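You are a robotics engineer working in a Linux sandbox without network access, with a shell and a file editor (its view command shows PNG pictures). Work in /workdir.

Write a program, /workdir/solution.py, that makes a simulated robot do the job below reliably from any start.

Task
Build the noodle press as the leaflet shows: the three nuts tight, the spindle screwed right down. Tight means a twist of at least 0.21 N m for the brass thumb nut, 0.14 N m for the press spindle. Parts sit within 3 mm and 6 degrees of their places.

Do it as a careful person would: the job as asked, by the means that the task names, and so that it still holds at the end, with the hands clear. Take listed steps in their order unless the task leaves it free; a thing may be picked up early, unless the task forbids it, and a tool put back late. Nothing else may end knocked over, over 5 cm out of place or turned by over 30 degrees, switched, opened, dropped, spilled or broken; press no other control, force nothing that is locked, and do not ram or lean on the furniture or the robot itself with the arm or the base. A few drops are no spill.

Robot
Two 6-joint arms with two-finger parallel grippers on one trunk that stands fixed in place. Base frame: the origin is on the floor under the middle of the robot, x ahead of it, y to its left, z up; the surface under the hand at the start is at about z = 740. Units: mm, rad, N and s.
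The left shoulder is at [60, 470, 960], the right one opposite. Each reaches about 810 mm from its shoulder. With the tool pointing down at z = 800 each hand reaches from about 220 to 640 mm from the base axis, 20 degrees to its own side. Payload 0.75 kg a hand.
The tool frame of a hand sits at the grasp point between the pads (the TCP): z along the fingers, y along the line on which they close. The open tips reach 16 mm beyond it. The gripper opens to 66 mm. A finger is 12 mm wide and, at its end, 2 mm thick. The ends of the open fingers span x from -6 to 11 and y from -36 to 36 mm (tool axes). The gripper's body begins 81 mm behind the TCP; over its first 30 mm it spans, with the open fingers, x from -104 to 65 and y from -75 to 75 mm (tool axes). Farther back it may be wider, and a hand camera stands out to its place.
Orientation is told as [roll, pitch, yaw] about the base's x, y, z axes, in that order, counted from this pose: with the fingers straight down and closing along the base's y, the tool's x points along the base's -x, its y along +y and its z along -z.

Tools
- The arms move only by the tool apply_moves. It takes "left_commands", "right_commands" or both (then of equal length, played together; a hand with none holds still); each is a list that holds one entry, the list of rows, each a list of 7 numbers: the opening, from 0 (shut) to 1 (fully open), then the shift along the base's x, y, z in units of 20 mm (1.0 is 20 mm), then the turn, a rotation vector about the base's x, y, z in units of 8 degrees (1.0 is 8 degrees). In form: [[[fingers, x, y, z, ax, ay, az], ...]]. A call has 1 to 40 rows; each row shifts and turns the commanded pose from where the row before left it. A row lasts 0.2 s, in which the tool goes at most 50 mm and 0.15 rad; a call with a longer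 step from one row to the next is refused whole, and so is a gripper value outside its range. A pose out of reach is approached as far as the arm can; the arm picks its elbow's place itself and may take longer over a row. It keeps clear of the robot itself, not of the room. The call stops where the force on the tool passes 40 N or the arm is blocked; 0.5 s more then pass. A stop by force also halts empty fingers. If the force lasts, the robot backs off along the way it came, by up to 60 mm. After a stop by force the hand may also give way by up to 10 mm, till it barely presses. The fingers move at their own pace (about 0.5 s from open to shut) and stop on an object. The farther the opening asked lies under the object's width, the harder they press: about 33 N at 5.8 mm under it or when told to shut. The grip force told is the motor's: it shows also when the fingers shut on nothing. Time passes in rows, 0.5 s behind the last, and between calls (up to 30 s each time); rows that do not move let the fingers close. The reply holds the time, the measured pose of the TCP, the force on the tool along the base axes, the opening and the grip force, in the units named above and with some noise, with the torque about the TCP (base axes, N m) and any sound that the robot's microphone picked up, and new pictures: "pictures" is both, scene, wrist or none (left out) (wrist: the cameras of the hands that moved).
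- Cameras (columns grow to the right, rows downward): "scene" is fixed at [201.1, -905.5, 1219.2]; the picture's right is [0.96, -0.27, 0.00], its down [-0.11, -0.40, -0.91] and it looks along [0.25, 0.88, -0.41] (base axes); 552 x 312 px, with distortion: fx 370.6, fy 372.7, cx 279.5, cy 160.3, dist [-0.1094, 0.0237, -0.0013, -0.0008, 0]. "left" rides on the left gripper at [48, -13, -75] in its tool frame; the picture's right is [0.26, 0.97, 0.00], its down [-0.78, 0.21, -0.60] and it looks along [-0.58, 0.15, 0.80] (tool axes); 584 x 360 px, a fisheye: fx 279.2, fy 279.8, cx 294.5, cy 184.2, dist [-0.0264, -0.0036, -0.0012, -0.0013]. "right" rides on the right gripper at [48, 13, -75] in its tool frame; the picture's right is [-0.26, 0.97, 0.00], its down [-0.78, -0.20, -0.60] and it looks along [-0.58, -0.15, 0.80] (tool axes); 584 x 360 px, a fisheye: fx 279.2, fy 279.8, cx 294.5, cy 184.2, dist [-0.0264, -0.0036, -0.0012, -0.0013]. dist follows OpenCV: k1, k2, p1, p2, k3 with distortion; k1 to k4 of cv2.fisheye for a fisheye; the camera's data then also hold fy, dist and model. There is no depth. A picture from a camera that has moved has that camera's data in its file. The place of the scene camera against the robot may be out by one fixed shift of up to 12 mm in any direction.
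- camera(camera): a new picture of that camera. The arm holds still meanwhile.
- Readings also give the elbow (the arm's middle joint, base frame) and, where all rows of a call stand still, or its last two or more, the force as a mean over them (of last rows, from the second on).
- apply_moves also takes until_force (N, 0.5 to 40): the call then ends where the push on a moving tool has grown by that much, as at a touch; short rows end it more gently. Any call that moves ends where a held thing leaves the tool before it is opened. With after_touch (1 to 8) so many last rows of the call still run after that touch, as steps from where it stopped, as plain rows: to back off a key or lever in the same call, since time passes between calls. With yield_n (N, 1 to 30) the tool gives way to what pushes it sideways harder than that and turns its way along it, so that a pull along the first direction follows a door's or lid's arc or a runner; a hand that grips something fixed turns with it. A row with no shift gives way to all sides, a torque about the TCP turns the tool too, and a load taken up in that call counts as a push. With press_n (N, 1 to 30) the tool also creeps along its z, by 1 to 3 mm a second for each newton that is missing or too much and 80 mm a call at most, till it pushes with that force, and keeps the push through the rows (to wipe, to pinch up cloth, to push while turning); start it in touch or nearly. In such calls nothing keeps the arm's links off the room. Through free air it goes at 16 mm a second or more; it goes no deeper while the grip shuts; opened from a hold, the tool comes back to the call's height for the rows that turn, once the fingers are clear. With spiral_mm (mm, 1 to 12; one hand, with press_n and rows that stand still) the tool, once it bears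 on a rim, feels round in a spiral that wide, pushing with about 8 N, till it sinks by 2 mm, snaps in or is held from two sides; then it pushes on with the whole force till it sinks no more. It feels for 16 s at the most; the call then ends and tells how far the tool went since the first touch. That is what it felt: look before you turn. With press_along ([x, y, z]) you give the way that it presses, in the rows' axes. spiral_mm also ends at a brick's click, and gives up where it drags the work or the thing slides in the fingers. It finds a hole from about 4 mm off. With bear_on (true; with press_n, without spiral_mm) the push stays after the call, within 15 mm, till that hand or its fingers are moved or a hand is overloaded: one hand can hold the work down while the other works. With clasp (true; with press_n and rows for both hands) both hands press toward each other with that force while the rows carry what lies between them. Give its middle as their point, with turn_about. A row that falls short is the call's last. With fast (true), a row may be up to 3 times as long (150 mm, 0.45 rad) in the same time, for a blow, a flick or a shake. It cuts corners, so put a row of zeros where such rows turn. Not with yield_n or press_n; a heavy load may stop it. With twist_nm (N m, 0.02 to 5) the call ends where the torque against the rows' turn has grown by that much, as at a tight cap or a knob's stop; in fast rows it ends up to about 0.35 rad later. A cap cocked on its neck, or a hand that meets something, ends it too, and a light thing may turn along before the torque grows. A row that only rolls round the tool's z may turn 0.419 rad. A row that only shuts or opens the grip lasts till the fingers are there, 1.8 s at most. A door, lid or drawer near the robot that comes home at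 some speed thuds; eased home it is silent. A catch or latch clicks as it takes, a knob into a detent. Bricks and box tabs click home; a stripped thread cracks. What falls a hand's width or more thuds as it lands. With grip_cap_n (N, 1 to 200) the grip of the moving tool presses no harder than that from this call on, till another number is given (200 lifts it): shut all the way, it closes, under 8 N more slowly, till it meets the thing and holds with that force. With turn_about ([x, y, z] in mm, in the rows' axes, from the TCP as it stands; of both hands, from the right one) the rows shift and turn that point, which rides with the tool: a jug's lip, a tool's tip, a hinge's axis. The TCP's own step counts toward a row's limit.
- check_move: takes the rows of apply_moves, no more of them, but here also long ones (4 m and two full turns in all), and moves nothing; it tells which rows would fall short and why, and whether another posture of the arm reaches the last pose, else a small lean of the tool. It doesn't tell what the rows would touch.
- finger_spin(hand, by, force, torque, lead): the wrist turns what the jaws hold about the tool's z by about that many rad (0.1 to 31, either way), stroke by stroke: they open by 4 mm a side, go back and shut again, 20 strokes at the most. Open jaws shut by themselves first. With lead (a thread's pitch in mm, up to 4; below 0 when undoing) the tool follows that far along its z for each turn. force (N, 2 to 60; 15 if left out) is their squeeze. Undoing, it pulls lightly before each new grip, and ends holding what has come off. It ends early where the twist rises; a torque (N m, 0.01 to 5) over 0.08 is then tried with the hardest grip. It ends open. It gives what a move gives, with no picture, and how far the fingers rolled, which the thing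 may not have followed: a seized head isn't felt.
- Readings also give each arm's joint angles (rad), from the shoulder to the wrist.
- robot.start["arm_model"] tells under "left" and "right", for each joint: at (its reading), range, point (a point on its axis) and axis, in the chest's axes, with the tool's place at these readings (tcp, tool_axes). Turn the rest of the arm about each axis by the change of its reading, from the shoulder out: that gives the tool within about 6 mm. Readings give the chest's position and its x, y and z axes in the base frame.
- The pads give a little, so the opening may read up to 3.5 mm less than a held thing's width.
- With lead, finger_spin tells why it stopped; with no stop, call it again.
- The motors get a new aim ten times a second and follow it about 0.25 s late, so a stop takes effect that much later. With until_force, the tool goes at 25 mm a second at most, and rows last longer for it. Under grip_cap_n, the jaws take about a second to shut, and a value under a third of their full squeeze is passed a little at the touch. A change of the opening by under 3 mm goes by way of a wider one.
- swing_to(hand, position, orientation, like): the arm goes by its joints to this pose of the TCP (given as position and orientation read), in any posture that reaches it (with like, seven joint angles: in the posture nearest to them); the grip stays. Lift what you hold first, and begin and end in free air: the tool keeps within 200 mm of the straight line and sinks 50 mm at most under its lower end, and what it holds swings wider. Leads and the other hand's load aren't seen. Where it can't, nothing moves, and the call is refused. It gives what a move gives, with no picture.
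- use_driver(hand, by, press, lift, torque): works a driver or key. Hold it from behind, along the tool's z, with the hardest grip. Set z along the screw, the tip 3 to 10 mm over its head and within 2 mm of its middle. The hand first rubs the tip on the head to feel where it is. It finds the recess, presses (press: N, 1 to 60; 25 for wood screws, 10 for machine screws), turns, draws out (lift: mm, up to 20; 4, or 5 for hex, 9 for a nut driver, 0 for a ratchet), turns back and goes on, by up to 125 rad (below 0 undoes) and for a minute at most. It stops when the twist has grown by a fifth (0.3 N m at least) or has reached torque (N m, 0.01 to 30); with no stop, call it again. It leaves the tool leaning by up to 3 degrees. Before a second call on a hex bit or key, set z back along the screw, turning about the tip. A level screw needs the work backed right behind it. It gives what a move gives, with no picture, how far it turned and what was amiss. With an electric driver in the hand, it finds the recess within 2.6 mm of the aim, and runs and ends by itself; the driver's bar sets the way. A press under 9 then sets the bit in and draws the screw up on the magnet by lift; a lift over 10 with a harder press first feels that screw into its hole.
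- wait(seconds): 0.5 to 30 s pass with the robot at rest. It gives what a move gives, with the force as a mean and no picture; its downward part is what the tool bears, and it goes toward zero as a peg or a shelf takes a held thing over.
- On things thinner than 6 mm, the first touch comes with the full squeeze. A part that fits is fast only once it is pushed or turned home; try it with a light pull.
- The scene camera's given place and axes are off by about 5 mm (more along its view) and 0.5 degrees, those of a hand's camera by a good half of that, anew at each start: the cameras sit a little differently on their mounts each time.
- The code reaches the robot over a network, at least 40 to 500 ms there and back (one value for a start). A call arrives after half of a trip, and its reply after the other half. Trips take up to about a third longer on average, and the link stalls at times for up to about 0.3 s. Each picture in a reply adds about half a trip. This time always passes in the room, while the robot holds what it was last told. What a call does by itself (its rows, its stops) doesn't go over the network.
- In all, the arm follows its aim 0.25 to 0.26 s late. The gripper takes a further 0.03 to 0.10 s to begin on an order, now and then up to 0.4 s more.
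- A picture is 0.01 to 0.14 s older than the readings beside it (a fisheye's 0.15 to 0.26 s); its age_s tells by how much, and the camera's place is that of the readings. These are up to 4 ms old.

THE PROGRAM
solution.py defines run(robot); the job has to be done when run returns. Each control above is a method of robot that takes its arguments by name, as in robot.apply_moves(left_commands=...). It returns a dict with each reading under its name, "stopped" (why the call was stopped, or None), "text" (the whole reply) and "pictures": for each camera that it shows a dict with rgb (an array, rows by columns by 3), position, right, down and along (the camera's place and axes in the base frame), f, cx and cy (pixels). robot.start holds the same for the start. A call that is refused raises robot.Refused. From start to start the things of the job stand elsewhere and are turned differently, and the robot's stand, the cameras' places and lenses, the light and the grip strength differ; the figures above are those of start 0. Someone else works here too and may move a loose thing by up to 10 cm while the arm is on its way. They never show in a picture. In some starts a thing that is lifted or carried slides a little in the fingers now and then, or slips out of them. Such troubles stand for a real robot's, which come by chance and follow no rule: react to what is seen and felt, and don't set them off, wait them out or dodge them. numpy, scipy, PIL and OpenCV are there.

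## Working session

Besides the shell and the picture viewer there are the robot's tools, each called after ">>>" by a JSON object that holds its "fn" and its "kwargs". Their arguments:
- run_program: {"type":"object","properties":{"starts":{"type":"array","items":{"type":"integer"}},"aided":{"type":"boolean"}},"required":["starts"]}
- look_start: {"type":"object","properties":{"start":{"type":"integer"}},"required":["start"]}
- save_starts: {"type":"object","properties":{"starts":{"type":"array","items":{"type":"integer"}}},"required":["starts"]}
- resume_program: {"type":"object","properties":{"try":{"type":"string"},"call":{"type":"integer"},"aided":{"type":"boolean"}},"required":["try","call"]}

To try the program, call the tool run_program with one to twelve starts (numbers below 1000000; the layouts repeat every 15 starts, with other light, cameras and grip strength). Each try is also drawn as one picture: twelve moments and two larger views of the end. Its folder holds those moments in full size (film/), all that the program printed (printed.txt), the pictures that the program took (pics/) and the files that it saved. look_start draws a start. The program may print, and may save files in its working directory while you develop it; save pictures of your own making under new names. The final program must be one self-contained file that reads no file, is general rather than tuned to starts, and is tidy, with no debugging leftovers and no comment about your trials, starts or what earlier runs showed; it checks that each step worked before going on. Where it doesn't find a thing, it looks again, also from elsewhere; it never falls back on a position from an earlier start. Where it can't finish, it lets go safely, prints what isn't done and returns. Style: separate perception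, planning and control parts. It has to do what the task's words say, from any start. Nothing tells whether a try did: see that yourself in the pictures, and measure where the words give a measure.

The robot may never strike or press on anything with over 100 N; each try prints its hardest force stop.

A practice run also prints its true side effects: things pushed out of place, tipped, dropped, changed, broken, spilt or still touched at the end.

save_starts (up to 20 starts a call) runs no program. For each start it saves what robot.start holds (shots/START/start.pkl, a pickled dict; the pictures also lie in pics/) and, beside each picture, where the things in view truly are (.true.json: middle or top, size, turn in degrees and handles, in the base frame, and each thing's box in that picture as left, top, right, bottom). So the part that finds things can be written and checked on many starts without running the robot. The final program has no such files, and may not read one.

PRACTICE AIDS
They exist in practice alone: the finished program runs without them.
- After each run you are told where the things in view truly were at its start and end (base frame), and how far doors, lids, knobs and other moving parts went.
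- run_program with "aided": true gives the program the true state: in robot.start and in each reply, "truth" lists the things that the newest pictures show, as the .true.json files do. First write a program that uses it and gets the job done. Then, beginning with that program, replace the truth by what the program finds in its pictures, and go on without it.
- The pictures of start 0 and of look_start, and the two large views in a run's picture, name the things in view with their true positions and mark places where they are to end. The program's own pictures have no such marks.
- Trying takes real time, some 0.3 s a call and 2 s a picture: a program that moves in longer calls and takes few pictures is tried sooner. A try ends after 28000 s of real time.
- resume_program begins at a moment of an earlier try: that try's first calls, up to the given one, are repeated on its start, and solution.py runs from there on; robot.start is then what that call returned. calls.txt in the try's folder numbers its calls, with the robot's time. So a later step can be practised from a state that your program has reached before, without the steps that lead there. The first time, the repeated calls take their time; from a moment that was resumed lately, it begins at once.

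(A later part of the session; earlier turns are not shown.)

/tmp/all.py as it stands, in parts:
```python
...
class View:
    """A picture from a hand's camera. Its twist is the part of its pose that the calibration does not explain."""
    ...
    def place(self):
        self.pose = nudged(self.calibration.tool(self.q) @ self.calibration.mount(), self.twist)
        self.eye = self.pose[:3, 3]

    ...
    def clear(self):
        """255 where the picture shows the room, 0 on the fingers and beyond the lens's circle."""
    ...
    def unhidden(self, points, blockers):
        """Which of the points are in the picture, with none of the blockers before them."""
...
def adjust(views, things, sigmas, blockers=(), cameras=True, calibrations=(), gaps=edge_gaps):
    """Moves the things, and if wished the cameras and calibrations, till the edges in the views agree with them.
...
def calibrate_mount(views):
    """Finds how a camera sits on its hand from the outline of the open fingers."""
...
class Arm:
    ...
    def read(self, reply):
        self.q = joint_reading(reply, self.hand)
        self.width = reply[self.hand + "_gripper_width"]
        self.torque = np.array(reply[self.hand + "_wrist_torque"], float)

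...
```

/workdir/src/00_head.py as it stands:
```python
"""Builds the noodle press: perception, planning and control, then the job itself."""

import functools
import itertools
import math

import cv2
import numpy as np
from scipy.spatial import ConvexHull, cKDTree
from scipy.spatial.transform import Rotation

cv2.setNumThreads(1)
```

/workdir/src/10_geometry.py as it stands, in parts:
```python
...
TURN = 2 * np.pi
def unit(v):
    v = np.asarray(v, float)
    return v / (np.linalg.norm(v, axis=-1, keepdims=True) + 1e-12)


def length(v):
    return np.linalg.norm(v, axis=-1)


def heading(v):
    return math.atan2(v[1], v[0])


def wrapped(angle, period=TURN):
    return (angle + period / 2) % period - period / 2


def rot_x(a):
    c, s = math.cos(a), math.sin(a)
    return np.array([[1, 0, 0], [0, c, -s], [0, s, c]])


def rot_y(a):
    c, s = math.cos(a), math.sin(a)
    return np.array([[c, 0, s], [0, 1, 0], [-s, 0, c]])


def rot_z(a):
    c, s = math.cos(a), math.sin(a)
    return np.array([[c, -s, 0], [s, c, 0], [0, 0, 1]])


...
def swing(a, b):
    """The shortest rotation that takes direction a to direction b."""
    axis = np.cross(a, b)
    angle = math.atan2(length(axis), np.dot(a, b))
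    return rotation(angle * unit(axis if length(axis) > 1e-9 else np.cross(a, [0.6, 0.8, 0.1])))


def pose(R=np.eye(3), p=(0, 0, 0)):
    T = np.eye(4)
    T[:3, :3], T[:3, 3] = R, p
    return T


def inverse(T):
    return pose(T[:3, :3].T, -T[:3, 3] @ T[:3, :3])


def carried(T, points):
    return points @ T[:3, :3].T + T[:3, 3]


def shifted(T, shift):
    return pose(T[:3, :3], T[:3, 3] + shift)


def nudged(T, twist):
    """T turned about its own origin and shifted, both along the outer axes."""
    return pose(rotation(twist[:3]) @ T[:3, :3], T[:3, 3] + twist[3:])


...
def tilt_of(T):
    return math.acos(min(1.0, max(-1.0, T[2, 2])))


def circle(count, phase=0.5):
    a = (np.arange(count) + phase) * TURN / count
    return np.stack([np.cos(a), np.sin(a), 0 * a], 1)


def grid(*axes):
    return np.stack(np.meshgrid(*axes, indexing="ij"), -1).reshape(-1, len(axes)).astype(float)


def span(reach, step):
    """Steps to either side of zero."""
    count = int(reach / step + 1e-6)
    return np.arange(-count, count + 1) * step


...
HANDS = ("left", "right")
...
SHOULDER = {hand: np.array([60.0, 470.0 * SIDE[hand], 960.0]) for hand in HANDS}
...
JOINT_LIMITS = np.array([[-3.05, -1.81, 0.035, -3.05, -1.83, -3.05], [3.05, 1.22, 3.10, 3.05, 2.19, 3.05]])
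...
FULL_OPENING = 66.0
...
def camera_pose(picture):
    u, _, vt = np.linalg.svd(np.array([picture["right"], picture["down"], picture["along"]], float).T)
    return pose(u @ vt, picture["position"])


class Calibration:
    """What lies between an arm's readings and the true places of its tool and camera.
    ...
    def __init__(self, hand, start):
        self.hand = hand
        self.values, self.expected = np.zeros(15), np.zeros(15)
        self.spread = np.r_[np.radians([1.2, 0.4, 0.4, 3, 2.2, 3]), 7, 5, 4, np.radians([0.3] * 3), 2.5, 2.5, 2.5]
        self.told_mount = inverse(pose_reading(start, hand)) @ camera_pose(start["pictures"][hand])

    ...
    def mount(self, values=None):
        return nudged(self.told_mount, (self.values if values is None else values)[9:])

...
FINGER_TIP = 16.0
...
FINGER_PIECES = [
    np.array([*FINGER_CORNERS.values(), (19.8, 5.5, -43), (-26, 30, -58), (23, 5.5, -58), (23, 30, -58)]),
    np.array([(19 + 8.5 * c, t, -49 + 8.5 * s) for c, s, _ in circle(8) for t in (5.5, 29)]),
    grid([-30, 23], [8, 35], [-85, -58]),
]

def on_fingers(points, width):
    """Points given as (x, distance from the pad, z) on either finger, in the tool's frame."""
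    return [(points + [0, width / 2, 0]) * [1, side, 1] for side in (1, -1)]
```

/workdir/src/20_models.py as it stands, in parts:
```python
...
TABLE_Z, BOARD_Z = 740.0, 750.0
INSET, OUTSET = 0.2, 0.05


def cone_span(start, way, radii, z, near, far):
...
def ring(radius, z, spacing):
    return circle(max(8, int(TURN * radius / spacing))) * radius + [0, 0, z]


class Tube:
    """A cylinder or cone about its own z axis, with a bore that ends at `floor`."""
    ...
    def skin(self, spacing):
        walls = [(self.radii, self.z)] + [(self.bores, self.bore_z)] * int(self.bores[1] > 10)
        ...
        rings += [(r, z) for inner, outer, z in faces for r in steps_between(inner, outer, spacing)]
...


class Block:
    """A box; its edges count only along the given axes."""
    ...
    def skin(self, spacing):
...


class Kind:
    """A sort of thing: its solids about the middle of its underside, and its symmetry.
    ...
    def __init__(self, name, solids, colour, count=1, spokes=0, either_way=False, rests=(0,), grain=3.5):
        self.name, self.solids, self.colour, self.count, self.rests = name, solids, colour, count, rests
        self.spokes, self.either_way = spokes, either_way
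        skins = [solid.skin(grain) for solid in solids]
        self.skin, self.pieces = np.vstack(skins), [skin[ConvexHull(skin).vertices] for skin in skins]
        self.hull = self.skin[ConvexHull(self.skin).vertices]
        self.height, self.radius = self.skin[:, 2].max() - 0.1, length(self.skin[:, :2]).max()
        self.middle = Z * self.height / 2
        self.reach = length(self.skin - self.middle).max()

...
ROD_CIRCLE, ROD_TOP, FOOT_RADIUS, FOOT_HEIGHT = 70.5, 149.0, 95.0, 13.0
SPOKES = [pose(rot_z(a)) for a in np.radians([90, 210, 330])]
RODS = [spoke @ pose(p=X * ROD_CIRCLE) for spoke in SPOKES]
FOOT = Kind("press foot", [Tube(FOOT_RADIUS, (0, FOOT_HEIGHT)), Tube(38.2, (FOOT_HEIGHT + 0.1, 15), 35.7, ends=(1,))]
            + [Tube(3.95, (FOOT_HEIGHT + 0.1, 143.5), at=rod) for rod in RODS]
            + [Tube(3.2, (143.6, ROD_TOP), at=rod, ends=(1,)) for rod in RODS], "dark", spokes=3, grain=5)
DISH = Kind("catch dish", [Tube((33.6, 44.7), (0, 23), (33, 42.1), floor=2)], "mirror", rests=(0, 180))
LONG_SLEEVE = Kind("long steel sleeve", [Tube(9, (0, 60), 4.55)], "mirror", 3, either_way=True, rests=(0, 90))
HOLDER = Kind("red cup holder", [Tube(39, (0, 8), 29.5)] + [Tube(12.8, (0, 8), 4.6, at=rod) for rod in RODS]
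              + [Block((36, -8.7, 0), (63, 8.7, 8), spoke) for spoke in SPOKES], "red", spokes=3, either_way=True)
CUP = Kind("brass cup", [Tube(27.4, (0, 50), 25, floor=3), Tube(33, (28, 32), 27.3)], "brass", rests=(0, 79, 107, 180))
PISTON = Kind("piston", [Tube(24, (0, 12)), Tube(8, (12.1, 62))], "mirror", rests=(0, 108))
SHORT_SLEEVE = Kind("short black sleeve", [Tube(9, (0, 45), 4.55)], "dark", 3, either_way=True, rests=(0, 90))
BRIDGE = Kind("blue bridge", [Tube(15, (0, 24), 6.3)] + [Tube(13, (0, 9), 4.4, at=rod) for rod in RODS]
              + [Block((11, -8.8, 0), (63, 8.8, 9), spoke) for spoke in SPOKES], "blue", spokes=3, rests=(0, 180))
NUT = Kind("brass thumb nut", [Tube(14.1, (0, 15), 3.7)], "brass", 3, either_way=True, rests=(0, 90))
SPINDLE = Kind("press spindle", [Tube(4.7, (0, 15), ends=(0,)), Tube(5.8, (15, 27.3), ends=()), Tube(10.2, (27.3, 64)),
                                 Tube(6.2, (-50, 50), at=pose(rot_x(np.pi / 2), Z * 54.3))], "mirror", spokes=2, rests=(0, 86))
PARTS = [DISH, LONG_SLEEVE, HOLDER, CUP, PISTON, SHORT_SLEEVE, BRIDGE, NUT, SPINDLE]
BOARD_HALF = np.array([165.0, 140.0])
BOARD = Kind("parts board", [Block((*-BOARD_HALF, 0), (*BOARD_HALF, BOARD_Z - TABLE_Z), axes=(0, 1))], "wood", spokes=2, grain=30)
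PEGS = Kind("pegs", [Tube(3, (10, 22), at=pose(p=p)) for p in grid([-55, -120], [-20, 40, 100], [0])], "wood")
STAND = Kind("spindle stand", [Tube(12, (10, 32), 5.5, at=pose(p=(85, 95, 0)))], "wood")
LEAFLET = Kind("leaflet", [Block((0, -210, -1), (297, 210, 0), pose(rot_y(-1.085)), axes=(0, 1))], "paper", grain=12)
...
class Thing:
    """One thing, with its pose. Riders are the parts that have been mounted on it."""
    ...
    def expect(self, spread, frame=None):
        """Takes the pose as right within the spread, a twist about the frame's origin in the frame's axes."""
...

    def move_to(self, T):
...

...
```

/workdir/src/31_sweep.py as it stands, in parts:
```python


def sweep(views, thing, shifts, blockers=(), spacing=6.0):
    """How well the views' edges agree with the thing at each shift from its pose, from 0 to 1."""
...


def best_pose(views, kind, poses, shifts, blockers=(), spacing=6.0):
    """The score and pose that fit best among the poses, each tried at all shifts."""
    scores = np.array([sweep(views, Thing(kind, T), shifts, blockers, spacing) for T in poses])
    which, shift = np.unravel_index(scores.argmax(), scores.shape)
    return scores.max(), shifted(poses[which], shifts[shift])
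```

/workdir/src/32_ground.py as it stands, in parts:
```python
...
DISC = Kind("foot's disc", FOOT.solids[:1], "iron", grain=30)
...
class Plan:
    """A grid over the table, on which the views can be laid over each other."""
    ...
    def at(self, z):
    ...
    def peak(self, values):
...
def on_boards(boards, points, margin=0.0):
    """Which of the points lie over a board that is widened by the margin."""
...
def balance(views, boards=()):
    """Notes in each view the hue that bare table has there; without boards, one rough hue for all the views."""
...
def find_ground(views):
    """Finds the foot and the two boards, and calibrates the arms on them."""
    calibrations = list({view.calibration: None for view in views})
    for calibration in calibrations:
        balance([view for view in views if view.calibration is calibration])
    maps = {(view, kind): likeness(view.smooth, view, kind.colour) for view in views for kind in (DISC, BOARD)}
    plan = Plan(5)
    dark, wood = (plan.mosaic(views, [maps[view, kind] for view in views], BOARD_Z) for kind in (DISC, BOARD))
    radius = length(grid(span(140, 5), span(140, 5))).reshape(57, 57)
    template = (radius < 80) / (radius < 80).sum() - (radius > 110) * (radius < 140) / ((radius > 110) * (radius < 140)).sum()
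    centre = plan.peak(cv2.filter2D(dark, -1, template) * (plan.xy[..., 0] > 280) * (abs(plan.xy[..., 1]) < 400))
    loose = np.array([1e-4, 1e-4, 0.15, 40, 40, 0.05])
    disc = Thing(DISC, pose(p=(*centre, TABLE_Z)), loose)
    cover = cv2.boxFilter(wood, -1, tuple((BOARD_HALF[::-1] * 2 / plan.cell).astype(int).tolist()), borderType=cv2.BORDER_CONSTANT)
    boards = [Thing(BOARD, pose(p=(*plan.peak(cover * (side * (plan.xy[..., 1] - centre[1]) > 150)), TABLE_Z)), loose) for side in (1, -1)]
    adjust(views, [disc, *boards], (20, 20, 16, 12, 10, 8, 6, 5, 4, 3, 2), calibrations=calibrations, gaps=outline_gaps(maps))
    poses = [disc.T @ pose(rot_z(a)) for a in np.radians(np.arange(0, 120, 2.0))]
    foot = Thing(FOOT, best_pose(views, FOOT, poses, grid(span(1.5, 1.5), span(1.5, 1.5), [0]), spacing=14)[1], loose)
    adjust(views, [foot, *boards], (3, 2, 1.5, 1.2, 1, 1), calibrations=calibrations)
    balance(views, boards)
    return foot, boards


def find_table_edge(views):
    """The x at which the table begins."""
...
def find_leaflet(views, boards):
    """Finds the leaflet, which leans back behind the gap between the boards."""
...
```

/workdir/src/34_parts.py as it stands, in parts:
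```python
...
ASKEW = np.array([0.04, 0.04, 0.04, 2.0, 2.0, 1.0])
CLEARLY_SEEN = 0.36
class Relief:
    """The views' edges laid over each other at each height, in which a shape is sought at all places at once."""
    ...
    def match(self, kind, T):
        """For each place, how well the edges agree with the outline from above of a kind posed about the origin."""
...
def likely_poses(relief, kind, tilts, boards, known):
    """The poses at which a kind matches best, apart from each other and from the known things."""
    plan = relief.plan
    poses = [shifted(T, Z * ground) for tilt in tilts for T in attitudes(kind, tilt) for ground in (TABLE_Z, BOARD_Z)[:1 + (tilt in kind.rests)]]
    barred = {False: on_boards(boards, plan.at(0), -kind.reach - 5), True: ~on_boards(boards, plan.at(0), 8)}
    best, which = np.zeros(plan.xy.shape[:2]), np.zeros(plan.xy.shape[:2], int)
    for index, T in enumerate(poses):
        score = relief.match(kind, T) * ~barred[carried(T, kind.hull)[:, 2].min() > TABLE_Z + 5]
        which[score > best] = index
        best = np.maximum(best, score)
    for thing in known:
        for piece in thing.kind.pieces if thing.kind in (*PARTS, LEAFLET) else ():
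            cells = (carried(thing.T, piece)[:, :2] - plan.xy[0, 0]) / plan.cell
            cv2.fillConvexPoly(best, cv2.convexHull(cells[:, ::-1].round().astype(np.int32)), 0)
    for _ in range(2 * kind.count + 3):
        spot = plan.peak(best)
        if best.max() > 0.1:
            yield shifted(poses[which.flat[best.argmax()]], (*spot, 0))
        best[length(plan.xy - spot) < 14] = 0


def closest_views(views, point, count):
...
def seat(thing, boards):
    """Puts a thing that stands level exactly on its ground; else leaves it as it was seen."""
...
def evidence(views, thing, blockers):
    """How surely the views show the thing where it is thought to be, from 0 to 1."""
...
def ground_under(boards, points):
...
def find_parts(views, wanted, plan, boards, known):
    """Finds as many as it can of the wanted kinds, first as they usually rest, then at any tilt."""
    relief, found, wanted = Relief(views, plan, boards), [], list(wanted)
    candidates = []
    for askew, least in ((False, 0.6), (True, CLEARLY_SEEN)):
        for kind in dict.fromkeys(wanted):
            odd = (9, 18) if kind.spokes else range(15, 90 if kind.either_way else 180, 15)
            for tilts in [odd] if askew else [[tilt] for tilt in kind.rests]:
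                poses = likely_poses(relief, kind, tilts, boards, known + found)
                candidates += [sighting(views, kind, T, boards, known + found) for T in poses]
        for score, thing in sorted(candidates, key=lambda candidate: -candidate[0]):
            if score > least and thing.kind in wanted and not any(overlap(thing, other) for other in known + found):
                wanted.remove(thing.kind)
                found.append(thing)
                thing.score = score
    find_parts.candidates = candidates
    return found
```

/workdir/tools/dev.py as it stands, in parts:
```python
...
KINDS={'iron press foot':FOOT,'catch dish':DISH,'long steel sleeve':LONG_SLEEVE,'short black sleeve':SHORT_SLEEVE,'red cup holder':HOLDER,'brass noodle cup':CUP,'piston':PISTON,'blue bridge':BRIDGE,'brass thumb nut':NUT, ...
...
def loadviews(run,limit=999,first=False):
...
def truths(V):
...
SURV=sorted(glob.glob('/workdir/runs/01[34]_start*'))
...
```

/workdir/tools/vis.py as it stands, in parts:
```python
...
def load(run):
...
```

View /workdir/view/a.png

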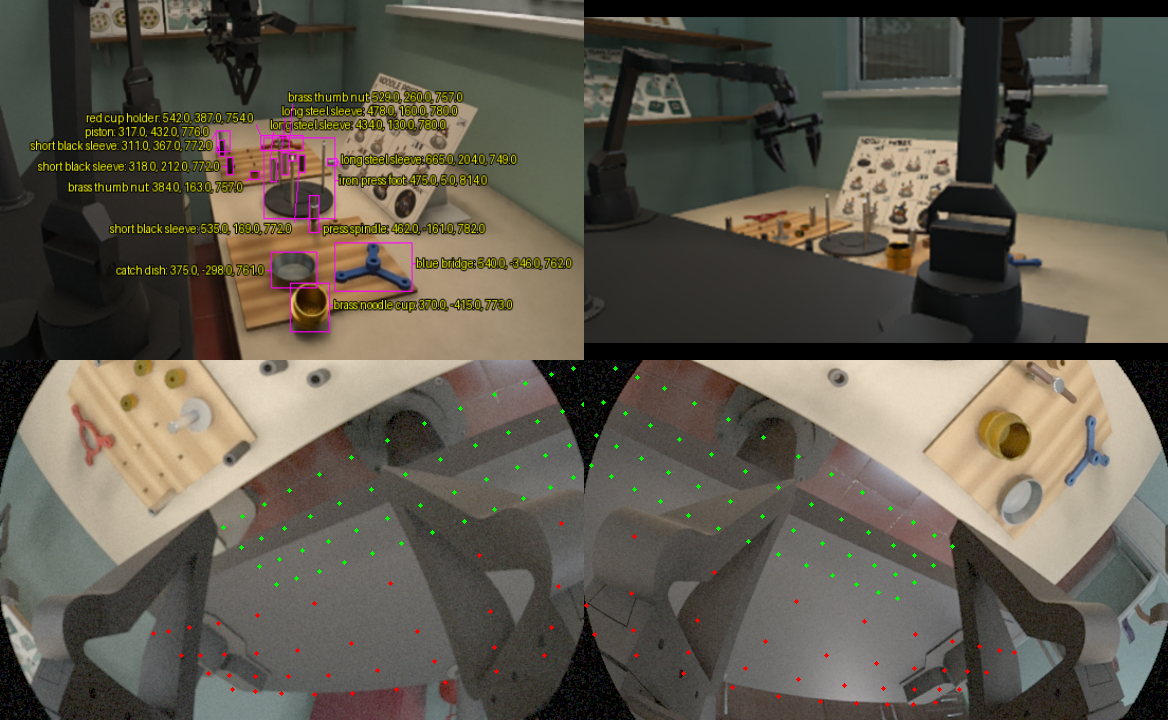

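```bash
cd /workdir; export OPENBLAS_NUM_THREADS=1; python - <<'E'
s=open('src/00_head.py').read()
s=s.replace("import functools","import collections\nimport functools")
s=s.replace("cv2.setNumThreads(1)\n",'''cv2.setNumThreads(1)


class Setback(Exception):
    """A step did not work out; the job looks again and tries anew."""
''')
open('src/00_head.py','w').write(s)
s=open('src/10_geometry.py').read()
s=s.replace('''        self.hand = hand
        self.values,''','''        self.hand, self.picture = hand, start["pictures"][hand]
        self.values,''').replace('camera_pose(start["pictures"][hand])','camera_pose(self.picture)')
s=s.replace('''

def on_fingers(''','''
HAND_PIECES = [grid(*sides) for sides in (
    ([-38, 28], [-80, 80], [-105, -73]), ([35, 62], [-24, 24], [-98, -74]), ([-118, -75], [-26, 26], [-145, -98]),
    ([-75, -40], [-15, 15], [-140, -118]), ([-40, 20], [-35, 35], [-170, -100]), ([-45, 45], [-45, 45], [-245, -170]))]


def on_fingers(''').replace("]\n\nHAND_PIECES","]\nHAND_PIECES")
open('src/10_geometry.py','w').write(s)
s=open('src/20_models.py').read()
s=s.replace('''        self.skin, self.pieces = np.vstack(skins), [skin[ConvexHull(skin).vertices] for skin in skins]
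''','''        self.skin, self.pieces = np.vstack(skins), [skin[np.unique((skin @ OUTWARDS.T).argmax(0))] for skin in skins]
''')
s=s.replace("INSET, OUTSET = 0.2, 0.05\n","INSET, OUTSET = 0.2, 0.05\nOUTWARDS = np.vstack([circle(12) + 2 * Z, circle(12) - 2 * Z])\n")
s=s.replace('''
FLAT = ''','''ROBOT_STAND = Kind("robot's stand", [Block((120, -560, 790), (165, 560, 840))]
                   + [Tube(90, (840, 930), at=pose(p=SHOULDER[hand] * [1, 1, 0])) for hand in HANDS], "dark", grain=15)

FLAT = ''')
open('src/20_models.py','w').write(s)
s=open('src/31_sweep.py').read()
s=s[:s.index('def best_pose')]+'''def move_to_best(views, thing, poses, shifts, blockers=(), spacing=6.0, doubt=0.0):
    """Moves the thing to whichever of the poses, each tried at all shifts, fits best; doubt is taken off the scores."""
    scores = []
    for T in poses:
        thing.move_to(T)
        scores.append(sweep(views, thing, shifts, blockers, spacing))
    which, shift = np.unravel_index(np.argmax(np.array(scores) - doubt), (len(poses), len(shifts)))
    thing.move_to(shifted(poses[which], shifts[shift]))
'''
open('src/31_sweep.py','w').write(s)
s=open('src/32_ground.py').read()
s=s.replace('''    foot = Thing(FOOT, best_pose(views, FOOT, poses, grid(span(1.5, 1.5), span(1.5, 1.5), [0]), spacing=14)[1], loose)
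''','''    foot = Thing(FOOT, disc.T)
    move_to_best(views, foot, poses, grid(span(1.5, 1.5), span(1.5, 1.5), [0]), spacing=14)
    foot.expect(loose)
''')
open('src/32_ground.py','w').write(s)
s=open('src/34_parts.py').read()
s=s.replace("                thing.score = score\n","").replace("    find_parts.candidates = candidates\n","")
s=s.replace("    barred = {False: on_boards(boards, plan.at(0), -kind.reach - 5), True: ~on_boards(boards, plan.at(0), 8)}\n",
'''    raised = on_boards(boards, plan.at(0), 8)
    for foot in (thing for thing in known if thing.kind is FOOT):
        raised |= length(plan.xy - foot.T[:2, 3]) < FOOT_RADIUS
    barred = {False: on_boards(boards, plan.at(0), -kind.reach - 5), True: ~raised}
''').replace("if thing.kind in (*PARTS, LEAFLET) else ():","if thing.kind in (*PARTS, LEAFLET) and thing.kind is not DISH else ():")
open('src/34_parts.py','w').write(s)
E
cat > src/36_scene.py <<'E'


# ======================================================================================
# Perception: keeping track of everything
# ======================================================================================

FAINTLY_SEEN = 0.22
UNDER_CAMERA = np.array([0.007, 0.007, 0.05, 4.0, 4.0, 2.0])
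IN_FINGERS = np.array([0.05, 0.15, 0.05, 4.0, 0.7, 4.0])
IN_ITS_SEAT = np.array([0.01, 0.01, 0.02, 1.5, 1.5, 0.5])
CLOSE_FIT = (2.5, 2, 1.5, 1.2, 1, 1)


def upright(T, z):
    return pose(swing(T[:3, 2], Z) @ T[:3, :3], (*T[:2, 3], z))


def yawed(T, angles):
    return [nudged(T, np.r_[0, 0, angle, 0, 0, 0]) for angle in angles]


class Scene:
    """All that is known of the table: the foot with what is mounted on it, the loose parts and the fixtures."""

    def __init__(self, views):
        for calibration in {view.calibration for view in views}:
            calibrate_mount([view for view in views if view.calibration is calibration])
        for view in views:
            view.place()
        self.foot, self.boards = find_ground(views)
        if evidence(views, self.foot, ()) < CLEARLY_SEEN:
            raise Setback("the press foot was not found")
        self.fixtures = [find_leaflet(views, self.boards), Thing(PEGS, self.boards[0].T), Thing(STAND, self.boards[1].T)]
        middle = np.mean([board.middle[1] for board in self.boards])
        self.low, self.high = np.array([find_table_edge(views), middle - 620]), np.array([780, middle + 620])
        self.loose = []
        self.seek(views)

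    @property
    def things(self):
        return self.foot.group + self.loose + self.fixtures

    @property
    def missing(self):
        known = [thing.kind for thing in self.things]
        return [kind for kind in PARTS for _ in range(kind.count - known.count(kind))]

    def mounted(self, kind):
        return [part for part in self.foot.riders if part.kind is kind]

    def cloud(self, without=()):
        """Points on all that a hand has to keep clear of."""
        return np.vstack([thing.skin for thing in self.things if thing not in without] + [ROBOT_STAND.skin]).astype(np.float32)

    def plan(self, centre=None, reach=np.inf):
        centre = self.low if centre is None else centre[:2]
        return Plan(2.5, np.clip(centre - reach, self.low, self.high - 50), np.clip(centre + reach, self.low + 50, self.high))

    def seek(self, views, centre=None, reach=np.inf):
        balance(views, self.boards)
        self.loose += find_parts(views, self.missing, self.plan(centre, reach), self.boards, self.things)

    def review(self, views, centre=None, reach=np.inf):
        """Checks what the views show against what is known, and seeks what has gone."""
        balance(views, self.boards)
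        plan = self.plan(centre, reach)
        inside = [thing for thing in (self.foot, *self.loose) if centre is None or length(thing.middle[:2] - centre[:2]) < reach]
        for thing in inside:
            near = closest_views(views, thing.middle, 6)
            if thing is self.foot and len(near) > 1 and self.track_foot(near) < CLEARLY_SEEN:
                self.find_foot(views)
            elif thing is not self.foot and len(near) > 1 and self.track_part(near, thing) < CLEARLY_SEEN:
                self.loose.remove(thing)
        self.loose += find_parts(views, self.missing, plan, self.boards, self.things)

    def find_foot(self, views):
        """Seeks the foot after someone has moved it."""
        plan, old = self.plan(self.foot.middle, 160), upright(self.foot.T, TABLE_Z)
        spot = plan.peak(Relief(views, plan, self.boards).match(DISC, pose(p=Z * TABLE_Z)))
        poses = yawed(pose(old[:3, :3], (*spot, TABLE_Z)), span(TURN / 6, 0.025))
        move_to_best(views, self.foot, poses, grid(span(3, 1.5), span(3, 1.5), [0]), spacing=12)
        if self.track_foot(views) < FAINTLY_SEEN:
            self.foot.move_to(old)
            raise Setback("the press foot was not found")

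    def track(self, views, thing, spread, reach, yaws=(0.0,)):
        """Refits a thing that should be near where it was; it stays there unless the views bear out the fit."""
        balance(views, self.boards)
        before, shifts = thing.T, grid(span(reach, 1.0), span(reach, 1.0), [0])
        move_to_best(views, thing, yawed(before, yaws), shifts, self.things, doubt=0.003 * length(shifts))
        thing.expect(spread)
        adjust(views, [thing], CLOSE_FIT, self.things, cameras=False)
        score = evidence(views, thing, self.things)
        if score < FAINTLY_SEEN:
            thing.move_to(before)
        return score

    def track_foot(self, views, reach=9.0):
        self.foot.move_to(upright(self.foot.T, TABLE_Z))
        return self.track(views, self.foot, UNDER_CAMERA, reach, span(0.06, 0.015))

    def track_part(self, views, part):
        level = tilt_of(part.T) < 0.01
        yaws = span(0.06, 0.02) if part.kind.spokes or not level else (0.0,)
        return self.track(views, part, FLAT if level else ASKEW, 11.0, yaws)

    def track_held(self, view, part, in_hand):
        """Refits a held part, which may have slid or swung in the fingers; returns the evidence for it."""
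        balance([view], self.boards)
        tool, swings, slides = view.tool, span(0.24, 0.03), grid(span(7, 0.7), [0], span(7, 0.7))
        pads = tool @ pose(p=Z * 8)
        poses = [pads @ pose(rot_y(angle)) @ inverse(pads) @ tool @ in_hand for angle in swings]
        doubt = 0.25 * abs(swings)[:, None] + 0.006 * length(slides)
        move_to_best([view], part, poses, slides @ tool[:3, :3].T, self.things, doubt=doubt)
        part.expect(IN_FINGERS, pads)
        adjust([view], [part], (4, 3) + CLOSE_FIT, self.things, cameras=False)
        return evidence([view], part, self.things)
E
cat > src/40_planning.py <<'E'


# ======================================================================================
# Planning: the leaflet's steps, and the ways to hold each part
# ======================================================================================

# Heights of a part's underside above the table: where it rests, and where it first meets what guides it.
# `drop` is how far above its rest it may be let go.
Step = collections.namedtuple("Step", "kind seats rest entry drop guide")
CENTRE = [np.eye(4)]
STEPS = [
    Step(DISH, CENTRE, 13, 15, 0, FOOT),
    Step(LONG_SLEEVE, RODS, 13, ROD_TOP, 45, FOOT),
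    Step(HOLDER, CENTRE, 73, ROD_TOP, 25, FOOT),
    Step(CUP, CENTRE, 53, 81, 5, HOLDER),
    Step(PISTON, CENTRE, 56, 103, 20, CUP),
    Step(SHORT_SLEEVE, RODS, 81, ROD_TOP, 25, FOOT),
    Step(BRIDGE, CENTRE, 126, ROD_TOP, 0, FOOT),
    Step(NUT, RODS, 143.5, ROD_TOP, 0, FOOT),
    Step(SPINDLE, CENTRE, 135, 150, 0, BRIDGE),
]
SET_DOWN = Step(None, (), 0, 8, 0, None)
LOOKING_GAP = 16.0

Grip = collections.namedtuple("Grip", "tool width cost")
LEANS = np.radians([0, 12, -12, 24, -24, 36, -36, 48, -48, 60, -60, 75, -75, 90, -90])


def grips_at(tips, closing, width, depths, toward=-Z, leans=LEANS, cost=0.0, lean_cost=0.0):
    """Grips whose fingertips reach down to a point of the part; a depth tells how far beyond the TCP they hold it."""
    R = np.stack([np.cross(closing, toward), closing, toward], 1)
    grips = []
    for lean, depth in itertools.product(leans, depths):
        held = np.array(tips) - toward * ((FINGER_TIP - depth) * math.cos(lean) + 7.5 * abs(math.sin(lean)))
        tool = pose(R @ rot_y(lean), held) @ pose(p=-Z * depth)
        grips.append(Grip(tool, width, cost + 0.08 * (depth - depths[0]) + lean_cost * lean ** 2))
    return grips


def all_grips():
    wall, bearings = rot_y(0.43), [rot_z(a) for a in np.radians([30, 12, 48])]
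    grips = {
        DISH: [grips_at((43.4, 0, 23) - 16 * wall[:, 2], s * wall[:, 0], 2.6, [6], -wall[:, 2], LEANS[:7], lean_cost=2) for s in (1, -1)],
        LONG_SLEEVE: [grips_at((0, 0, 38), Y, 18, [3, 9, 13])],
        HOLDER: [grips_at(R @ (34.3, 0, 1.5), s * R[:, 0], 10, [12], leans=LEANS[:7], lean_cost=3) for R in bearings for s in (1, -1)]
        + [grips_at((0, 48, 1.5), s * X, 17.4, [12], leans=LEANS[:9], cost=0.7, lean_cost=2) for s in (1, -1)],
        CUP: [grips_at((0, 0, 34.5), Y, 55, [8, 12])],
        PISTON: [grips_at((0, 0, 42), Y, 16, [3, 9], lean_cost=0.5), grips_at((0, 0, 16), Y, 16, [6], cost=1)],
        SHORT_SLEEVE: [grips_at((0, 0, 23), Y, 18, [3, 9, 13])],
        BRIDGE: [grips_at((0, 0, 11), rot_z(a)[:, 0], 30, [9], leans=LEANS[:9], lean_cost=1) for a in np.arange(8) * TURN / 24],
        NUT: [grips_at((0, 0, 2), Y, 28, [9, 12], lean_cost=1)],
        SPINDLE: [grips_at((0, 0, 44), X, 20.5, [6], leans=LEANS[:9])]
        + [grips_at((0, 21, 54.3) - 7 * rot_y(b)[:, 2], s * rot_y(b)[:, 0], 12.4, [9], -rot_y(b)[:, 2], LEANS[:5], cost=1.5)
           for b in span(1.4, 0.35) for s in (1, -1)],
    }
    return {kind: sum(groups, []) for kind, groups in grips.items()}


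GRIPS = all_grips()


def alike_poses(kind, T, spokes):
    """Poses in which a part with so many spokes looks the same as at T."""
    spins = np.arange(spokes) * TURN / spokes if spokes else heading(T[2, :2]) + np.arange(24) * TURN / 24
    poses = [T @ pose(rot_z(spin)) for spin in spins]
    return poses + [P @ pose(rot_y(np.pi), 2 * kind.middle) for P in poses if kind.either_way]


def seat_spokes(step):
    return 3 if step.kind in (HOLDER, BRIDGE) else 0


def squared_up(T, seat, spokes):
    """The pose in a seat that is nearest to the attitude T."""
    R = swing(T[:3, 2], seat[:3, 2]) @ T[:3, :3]
    if spokes:
        R = R @ rot_z(-wrapped(heading(R[:, 0] @ seat[:3, :3]), TURN / spokes))
    return pose(R, seat[:3, 3])


def way_out(tool):
    """The direction nearest to straight up in which open fingers slide off what they held."""
    return unit(Z - tool[2, 1] * tool[:3, 1])


def hover_over(tool, part):
    """The pose above a grip from which the part is looked at."""
    tips = carried(tool, Z * FINGER_TIP)[2] - 5
    return shifted(tool, way_out(tool) * max(32.0, carried(part.T, part.kind.hull)[:, 2].max() + 10 - tips))


# ======================================================================================
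# Planning: clearances and routes
# ======================================================================================

class Shape:
    """A set of convex pieces."""

    def __init__(self, pieces):
        planes = []
        for piece in pieces:
            normals = np.unique(np.vstack([ConvexHull(piece).equations[:, :3], np.eye(3), -np.eye(3)]).round(1), axis=0)
            planes.append(np.c_[unit(normals), (piece @ unit(normals).T).max(0)])
        self.planes, self.starts = np.vstack(planes).astype(np.float32), np.cumsum([0] + [len(p) for p in planes[:-1]])
        self.corners = np.vstack(pieces)
        self.middle, self.half = (self.corners.max(0) + self.corners.min(0)) / 2, np.ptp(self.corners, axis=0) / 2

    def clearance(self, T, points, most=20.0):
        """How far at least the points lie from the shape at pose T."""
        local = (T[:3, :3].T.astype(np.float32) @ points.T) - (T[:3, 3] @ T[:3, :3]).astype(np.float32)[:, None]
        for axis in range(3):
            local = local[:, abs(local[axis] - self.middle[axis]) < self.half[axis] + most]
        if not local.size:
            return most
        return min(most, float(np.maximum.reduceat(self.planes[:, :3] @ local - self.planes[:, 3:], self.starts).min()))

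    def headroom(self, T, boards):
        """How far the shape is above the table and the boards."""
        corners = carried(T, self.corners)
        return (corners[:, 2] - ground_under(boards, corners)).min()


@functools.lru_cache(maxsize=64)
def hand_shape(opening):
    return Shape([side for piece in FINGER_PIECES for side in on_fingers(piece, opening)] + HAND_PIECES)


@functools.cache
def part_shape(kind):
    return Shape(kind.pieces)


def tightness(clearance, roomy=12.0):
    return np.inf if clearance < 1.5 else 0.03 * max(0.0, roomy - clearance) ** 2


def strain(q):
    """How awkward a posture is: a stretched arm or a straight wrist moves poorly."""
    if q is None or q[2] < 0.56 or q[4] < 0.28 or (abs(q - JOINT_LIMITS.mean(0)) > np.ptp(JOINT_LIMITS, axis=0) / 2 - 0.22).any():
        return np.inf
    return 6 * max(0, 0.95 - q[2]) ** 2 + 5 * max(0, 0.6 - q[4]) ** 2 + 0.25 * q[3] ** 2 + 0.02 * q[5] ** 2


def cheapest(options, judge, bound=np.inf):
    """The least total cost among (cost, option) pairs, and its result; judge(option) gives a further cost and the result."""
    best = None
    for cost, option in sorted(options, key=lambda pair: pair[0]):
        if cost >= bound:
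            break
        further, result = judge(option)
        if cost + further < bound:
            bound, best = cost + further, result
    return (np.inf if best is None else bound), best


def raised(calibration, q, rise):
    """Joint angles that lift the tool, drawn toward the shoulder as far as the arm needs for it."""
    tool = shifted(calibration.tool(q), Z * rise)
    inward = unit((SHOULDER[calibration.hand] - tool[:3, 3]) * [1, 1, 0])
    for pull in range(0, 160, 15):
        lifted = calibration.joints(shifted(tool, inward * pull))
        if lifted is not None and lifted[2] > 0.45 and abs(lifted - q).max() < 1.2 and abs(lifted[5]) < 2.93:
            return lifted
    return None


def route(scene, calibration, start, end, opening, load=None, in_hand=None):
    """Stations in joint space from start to end, at the lowest height that is clear."""
    cloud = scene.cloud(without=[load])
    shapes = [(hand_shape(round(opening)), np.eye(4))] + ([(part_shape(load.kind), in_hand)] if load else [])

    def room(q):
        tool = calibration.tool(q)
        return min(min(shape.clearance(tool @ T, cloud), shape.headroom(tool @ T, scene.boards)) for shape, T in shapes)

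    def shortfall(a, b, wanted):
        count = 2 + int(abs((b - a) * [1, 1, 1, 0.4, 0.4, 0.25]).max() / 0.03)
        worst = 0.0
        for q in np.linspace(a, b, count):
            worst = max(worst, wanted - room(q))
            if worst > wanted:
                return np.inf
        return 40 * worst

    def lifts(q):
        wanted = min(16.0, room(q)) - 2.0
        tops = [(rise, raised(calibration, q, rise) if rise else q) for rise in (0, 25, 50, 80, 110, 145, 185, 230)]
        return [(rise + shortfall(q, top, max(wanted, 0.5)) * (rise > 0), top) for rise, top in tops if top is not None]

    pairs = [(a + b, (up, down)) for (a, up), (b, down) in itertools.product(lifts(start), lifts(end))]
    stations = cheapest(pairs, lambda tops: (shortfall(*tops, 16.0), [*tops, end]))[1]
    if stations is None:
        raise Setback("no clear way for the %s arm" % calibration.hand)
    return stations


# ======================================================================================
# Planning: who takes a part, how, and where it goes
# ======================================================================================

Take = collections.namedtuple("Take", "T opening")
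Put = collections.namedtuple("Put", "T drop seat")
Carry = collections.namedtuple("Carry", "hand part grip take put step")
RELEASE_GAP = 5.0
FOOT_MARKS = np.vstack([ring(FOOT_RADIUS, FOOT_HEIGHT, 25)] + [carried(rod, grid([0], [0], np.linspace(30, ROD_TOP + 1, 9))) for rod in RODS])


class Planner:
    def __init__(self, scene, calibrations):
        self.scene, self.calibrations, self.sights = scene, calibrations, {}

    def effort(self, hand, tool, above):
        """The cost of working at a tool pose and at another above it."""
        if tool[2, 2] > -0.3:
            return np.inf
        joints = self.calibrations[hand].joints
        low = joints(tool)
        if strain(low) == np.inf:
            return np.inf
        high = joints(above)
        return np.inf if high is None or abs(high - low).max() > 1.5 else max(strain(low), strain(high)) + 2 * (1 + tool[2, 2])

    def blindness(self, hand, part, T, grip):
        """The cost of seeing little of the foot while the part hovers at T."""
        calibration = self.calibrations[hand]
        if (hand, round(grip.width)) not in self.sights:
            self.sights[hand, round(grip.width)] = View(calibration.picture, calibration, np.ones(6), grip.width)
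        view = self.sights[hand, round(grip.width)]
        view.pose = T @ grip.tool @ calibration.mount()
        view.eye = view.pose[:3, 3]
        marks = carried(self.scene.foot.T, FOOT_MARKS)
        weights = 1 / (1 + (length(marks - T[:3, 3]) / 70) ** 2)
        return 12 * max(0.0, 0.6 - np.average(view.unhidden(marks, [Thing(part.kind, T)]), weights=weights)) ** 2

    def takes(self, hand, part, grip):
        options = []
        for T in alike_poses(part.kind, part.T, part.kind.spokes):
            tool = T @ grip.tool
            options.append((self.effort(hand, tool, shifted(tool, Z * 40)), T))
        return [option for option in options if option[0] < np.inf]

    def judge_take(self, part, grip, T, cloud):
        tool, best = T @ grip.tool, (np.inf, None)
        poses = [shifted(tool, way_out(tool) * rise) for rise in (0, 16, 40)]
        for gap in (11, 6):
            shape = hand_shape(round(min(FULL_OPENING, grip.width + 2 * gap)))
            headroom = shape.headroom(tool, self.scene.boards)
            if headroom > 0.2:
                cost = 0.2 * max(0, 2 - headroom) + tightness(min(shape.clearance(P, cloud) for P in poses))
                if cost < best[0]:
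                    cost += tightness(min(shape.clearance(P, part.skin.astype(np.float32)) for P in poses[:2]), 9.0)
                    best = min(best, (cost, Take(T, min(FULL_OPENING, grip.width + 2 * gap))), key=lambda pair: pair[0])
        return best

    def puts(self, hand, kind, grip, step, seats):
        """Ways to bring a grip to the seats, a dict of poses."""
        rise = LOOKING_GAP + (step.entry if step is SET_DOWN else max(step.entry, ROD_TOP)) - step.rest
        options = []
        for key, seat_pose in seats.items():
            for T in alike_poses(kind, seat_pose, seat_spokes(step))[:seat_spokes(step) or 24]:
                tool = T @ grip.tool
                options.append((self.effort(hand, tool, shifted(tool, Z * rise)), (T, key)))
        return [option for option in options if option[0] < np.inf]

    def judge_put(self, hand, part, grip, step, T, key, cloud):
        tool, shape = T @ grip.tool, hand_shape(round(min(FULL_OPENING, grip.width + 2 * RELEASE_GAP)))
        room = min(shape.clearance(shifted(tool, Z * (step.drop + rise)), cloud) for rise in (15, 35, 65, 100))
        if step is SET_DOWN:
            cost = tightness(part_shape(part.kind).clearance(T, cloud, 30.0) - 8, 22.0) + 1e9 * (shape.headroom(tool, self.scene.boards) < 0.2)
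        else:
            cost = self.blindness(hand, part, shifted(T, Z * (step.entry + LOOKING_GAP - step.rest)), grip)
        best = (np.inf, None)
        for drop in range(step.drop, -1, -5):
            room = min(room, shape.clearance(shifted(tool, Z * drop), cloud))
            if room < 1.5:
                break
            best = min(best, (cost + tightness(room, 9.0) + 0.03 * drop, Put(T, drop, key)), key=lambda pair: pair[0])
        return best

    def put(self, hand, part, grip, step, seats):
        """The best way to bring a part in a given grip to one of the seats."""
        cloud = self.scene.cloud(without=[part])
        return cheapest(self.puts(hand, part.kind, grip, step, seats), lambda option: self.judge_put(hand, part, grip, step, *option, cloud))

    def carry(self, part, step, seats, hands=HANDS, bound=14.0, ignore=()):
        """The best way to take a part to one of the seats in one grip."""
        cloud = self.scene.cloud(without=[part, *ignore])
        near = [cloud[length(cloud[:, :2] - p[:2]) < 340] for p in (part.middle, np.mean([T[:3, 3] for T in seats.values()], 0))]
        options = []
        for hand, grip in itertools.product(hands, GRIPS[part.kind]):
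            takes = self.takes(hand, part, grip) if length(part.middle - SHOULDER[hand]) < 830 else ()
            puts = self.puts(hand, part.kind, grip, step, seats) if takes else ()
            if puts:
                least = min(cost for cost, _ in takes) + min(cost for cost, _ in puts)
                options.append((grip.cost + least, (hand, grip, takes, puts, least)))

        def judge(option):
            hand, grip, takes, puts, least = option
            taking, take = cheapest(takes, lambda T: self.judge_take(part, grip, T, near[0]), bound)
            putting, put = cheapest(puts, lambda choice: self.judge_put(hand, part, grip, step, *choice, near[1]), bound - taking)
            return taking + putting - least, Carry(hand, part, grip, take, put, step)

        return cheapest(options, judge, bound)

    def free_spots(self, part, hands, keep_clear=(), count=3):
        """Poses, best first, at which a part can be stood on flat ground within reach of the hands."""
        scene, kind = self.scene, part.kind
        base = min(kind.radius, 42.0)
        points = Plan(10, scene.low + (base + 25, 120), scene.high - 120).at(0).reshape(-1, 3)
        flat = on_boards(scene.boards, points, -base - 4) | ~on_boards(scene.boards, points, kind.radius + 8)
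        obstacles = np.vstack([scene.cloud(without=[part])[:, :2], *keep_clear])
        room = cKDTree(obstacles).query(points[:, :2])[0] - (base + kind.radius) / 2
        cost = np.where(flat & (room > 16), (np.maximum(0, 65 - room) / 28) ** 2, np.inf)
        for hand in hands:
            distance = length(points[:, :2] - SHOULDER[hand][:2])
            cost += (np.maximum(0, distance - 520) / 70) ** 2 + (np.maximum(0, 320 - distance) / 40) ** 2
        spots = []
        while len(spots) < count and cost.min() < 25:
            best = points[cost.argmin()]
            spots.append(pose(p=best + Z * ground_under(scene.boards, best)))
            cost[length(points - best) < 45] = np.inf
        return spots

    def way_to(self, part, step, seats):
        """The cost of getting a part to a seat, and the first carry: straight there, or to a spot for a new grip."""
        best = self.carry(part, step, seats)
        surcharge = 3.0 + 6.0 * (part.kind is SPINDLE)
        if best[0] > surcharge + 2:
            nearest = [min(HANDS, key=lambda hand: length(p - SHOULDER[hand])) for p in (part.middle, self.scene.foot.middle)]
            for spot in self.free_spots(part, set(nearest)):
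                first, carry = self.carry(part, SET_DOWN, {0: spot}, bound=min(14.0, best[0] - surcharge))
                if carry:
                    second = self.carry(Thing(part.kind, carry.put.T), step, seats, bound=min(14.0, best[0] - surcharge - first), ignore=[part])[0]
                    best = min(best, (first + second + surcharge, carry), key=lambda pair: pair[0])
        return best

    def open_seats(self, step):
        """The poses of the step's seats that are still empty, by their number."""
        seats = {key: self.seat_pose(step, key) for key in range(len(step.seats))}
        return {key: T for key, T in seats.items() if not any(length(p.T[:2, 3] - T[:2, 3]) < 30 for p in self.scene.mounted(step.kind))}

    def seat_pose(self, step, key):
        foot = self.scene.foot
        T = foot.T @ pose(p=step.seats[key][:3, 3] + Z * step.rest)
        for guide in self.scene.mounted(step.guide):
            T = shifted(T, (guide.middle - carried(foot.T, Z * (guide.middle - foot.T[:3, 3])[2])) * [1, 1, 0])
        return T

    def next_carry(self, step):
        """The carry that gets on best with a step."""
        seats, parts = self.open_seats(step), [part for part in self.scene.loose if part.kind is step.kind]
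        options = [(0.0, part) for part in parts]
        cost, carry = cheapest(options, lambda part: self.carry(part, step, seats), 3.0)
        if carry is None:
            cost, carry = cheapest(options, lambda part: self.way_to(part, step, seats))
        if carry is None:
            raise Setback("no way to take the %s to its place" % step.kind.name)
        return carry
E
cat > src/42_drag.py <<'E'


# ======================================================================================
# Planning: drawing the foot near enough for an upright hand to turn the nuts and the spindle
# ======================================================================================

NUT_REACH, SPINDLE_REACH = 570.0, 559.0
FOOT_GYRATION = 60.0
Drag = collections.namedtuple("Drag", "hand rod tool shift track")


def overreach(centres, yaws, margin=0.0):
    """How far beyond an upright hand's reach the worst of the nuts and the spindle is, for poses of the foot."""
    def distance(points):
        return np.min([length(points - SHOULDER[hand][:2]) for hand in HANDS], 0)

    angles = np.add.outer([heading(spoke[:3, 0]) for spoke in SPOKES], yaws)
    rods = centres + ROD_CIRCLE * np.stack([np.cos(angles), np.sin(angles)], -1)
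    return np.maximum(0, np.maximum(distance(rods).max(0) - NUT_REACH, distance(centres) - SPINDLE_REACH) + margin)


def trailed(centre, pin, shifts, count=12):
    """The tracks of the foot's centre, and how far it turns, when a rod is moved by each of the shifts."""
    angles, tracks = np.full(len(shifts), heading(pin - centre)), []
    for done in np.arange(1, count + 1) / count:
        angles = angles + ROD_CIRCLE * (np.cos(angles) * shifts[:, 1] - np.sin(angles) * shifts[:, 0]) / count / (ROD_CIRCLE ** 2 + FOOT_GYRATION ** 2)
        tracks.append(pin + done * shifts - ROD_CIRCLE * np.stack([np.cos(angles), np.sin(angles)], 1))
    return np.stack(tracks, 1), angles - heading(pin - centre)


def board_gap(boards, points):
    local = [abs(carried(inverse(board.T), points @ np.eye(2, 3))[..., :2]) - BOARD_HALF for board in boards]
    return np.min([length(np.maximum(p, 0)) for p in local], 0)


def next_drag(planner):
    """The pull at a rod that brings the foot best within reach, or None if it is near enough."""
    scene = planner.scene
    centre, yaw = scene.foot.T[:2, 3], heading(scene.foot.T[:3, 0])
    if overreach(centre, yaw) == 0:
        return None
    shifts, options = grid(np.arange(-200, 41, 8), span(96, 8)), []
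    for index, rod in enumerate(RODS):
        tracks, turns = trailed(centre, (scene.foot.T @ rod)[:2, 3], shifts)
        ends, gaps = tracks[:, -1], board_gap(scene.boards, tracks) - FOOT_RADIUS
        cost = 0.25 * overreach(ends, yaw + turns, 10.0) + 0.01 * length(shifts)
        cost += 0.02 * sum(np.maximum(0, length(ends - SHOULDER[hand][:2]) - 590) for hand in HANDS)
        cost += 0.5 * np.maximum(0, min(12, board_gap(scene.boards, centre) - FOOT_RADIUS) - gaps.min(1))
        cost += 0.2 * np.maximum(0, scene.low[0] + FOOT_RADIUS + 20 - ends[:, 0])
        options += [(cost[i], (index, np.r_[shifts[i], 0], np.vstack([centre, tracks[i]]))) for i in np.argsort(cost)[:12]]
    cloud = scene.cloud(without=scene.loose)

    def judge(option):
        index, shift, track = option
        pin = scene.foot.T @ RODS[index]
        stack = [part.skin for part in scene.foot.riders if part.kind is not NUT]
        tips = max([TABLE_Z + 85] + [points[length(points[:, :2] - pin[:2, 3]) < 16, 2].max(initial=0) + 4 for points in stack])
        holds = []
        for hand, grip, T in itertools.product(HANDS, grips_at((0, 0, 0), Y, 8, [6], leans=LEANS[:7]), alike_poses(CUP, upright(pin, tips), 0)):
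            tool = T @ grip.tool
            cost = planner.effort(hand, tool, shifted(tool, Z * (TABLE_Z + ROD_TOP + 20 - tips)))
            if cost < np.inf:
                holds.append((cost + planner.effort(hand, shifted(tool, shift), shifted(tool, shift + Z * 90)), (hand, tool)))
        return cheapest(holds, lambda hold: (tightness(hand_shape(50).clearance(hold[1], cloud)), Drag(hold[0], index, hold[1], shift, track)))

    drag = cheapest(options, judge)[1]
    if drag is None:
        raise Setback("no way to draw the foot nearer")
    return drag


def swept_ground(drag):
    """Points on the ground that the foot passes over."""
    return (drag.track[:, None] + np.vstack([circle(48) * r for r in (FOOT_RADIUS, 60, 25)])[:, :2]).reshape(-1, 2)


def clearing_carry(planner, drag):
    """A carry that takes a loose part out of the foot's way, or None if the way is free."""
    ground = swept_ground(drag)
    tree = cKDTree(ground)
    blocking = [part for part in planner.scene.loose if tree.query(part.skin[:, :2])[0].min() < 18 and part.skin[:, 2].min() < BOARD_Z - 3]
    if not blocking:
        return None
    hand = min(HANDS, key=lambda hand: length(drag.track[-1] - SHOULDER[hand][:2]))
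    options = [(rank, (part, spot)) for part in blocking for rank, spot in enumerate(planner.free_spots(part, [hand], [ground], 5))]
    carry = cheapest(options, lambda option: planner.carry(option[0], SET_DOWN, {0: option[1]}))[1]
    if carry is None:
        raise Setback("no way to clear the foot's way")
    return carry
E
cat > /tmp/mk.py <<'E'
exec(open('/workdir/tools/dev.py').read())
for run in SURV[int(sys.argv[1])::2]:
    V,C=loadviews(run,16); S=Scene(V)
    for k in S.missing:
        t=[t for t in truths(V) if KINDS.get(t['name']) is k][0]; th=Thing(k,pose(rot_x(.25),(315,447,746))); S.loose.append(th); print('added',k.name)
    pickle.dump(dumpstate(S,C),open('/tmp/s_%s.pk'%run[-2:],'wb'))
E
cat > dev/state.py <<'E'


_ALL={k.name:k for k in [FOOT,BOARD,PEGS,STAND,LEAFLET,*PARTS]}
def dumpstate(S,C):
    d=lambda L:[(t.kind.name,t.T) for t in L]
    return dict(C={h:dict(vars(C[h])) for h in C},foot=d(S.foot.group),boards=d(S.boards),fixtures=d(S.fixtures),loose=d(S.loose),low=S.low,high=S.high)
def loadstate(D):
    u=lambda L:[Thing(_ALL[n],T) for n,T in L]
    S=Scene.__new__(Scene); S.foot,*r=u(D['foot']); S.foot.riders=r; S.boards=u(D['boards']); S.fixtures=u(D['fixtures']); S.loose=u(D['loose']); S.low,S.high=D['low'],D['high']
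    C={h:Calibration.__new__(Calibration) for h in HANDS}
    for h in C: vars(C[h]).update(D['C'][h])
    return S,C
E
echo "exec(open('/workdir/dev/state.py').read())" >> tools/dev.py
(python /tmp/mk.py 0 & python /tmp/mk.py 1; wait); ls /tmp/s_*
```

```text
added piston
/tmp/s_30.pk
/tmp/s_31.pk
/tmp/s_32.pk
/tmp/s_33.pk
/tmp/s_34.pk
/tmp/s_35.pk
/tmp/s_36.pk
/tmp/s_37.pk
/tmp/s_38.pk
/tmp/s_39.pk
/tmp/s_40.pk
/tmp/s_41.pk
/tmp/s_42.pk
/tmp/s_43.pk
/tmp/s_44.pk
```

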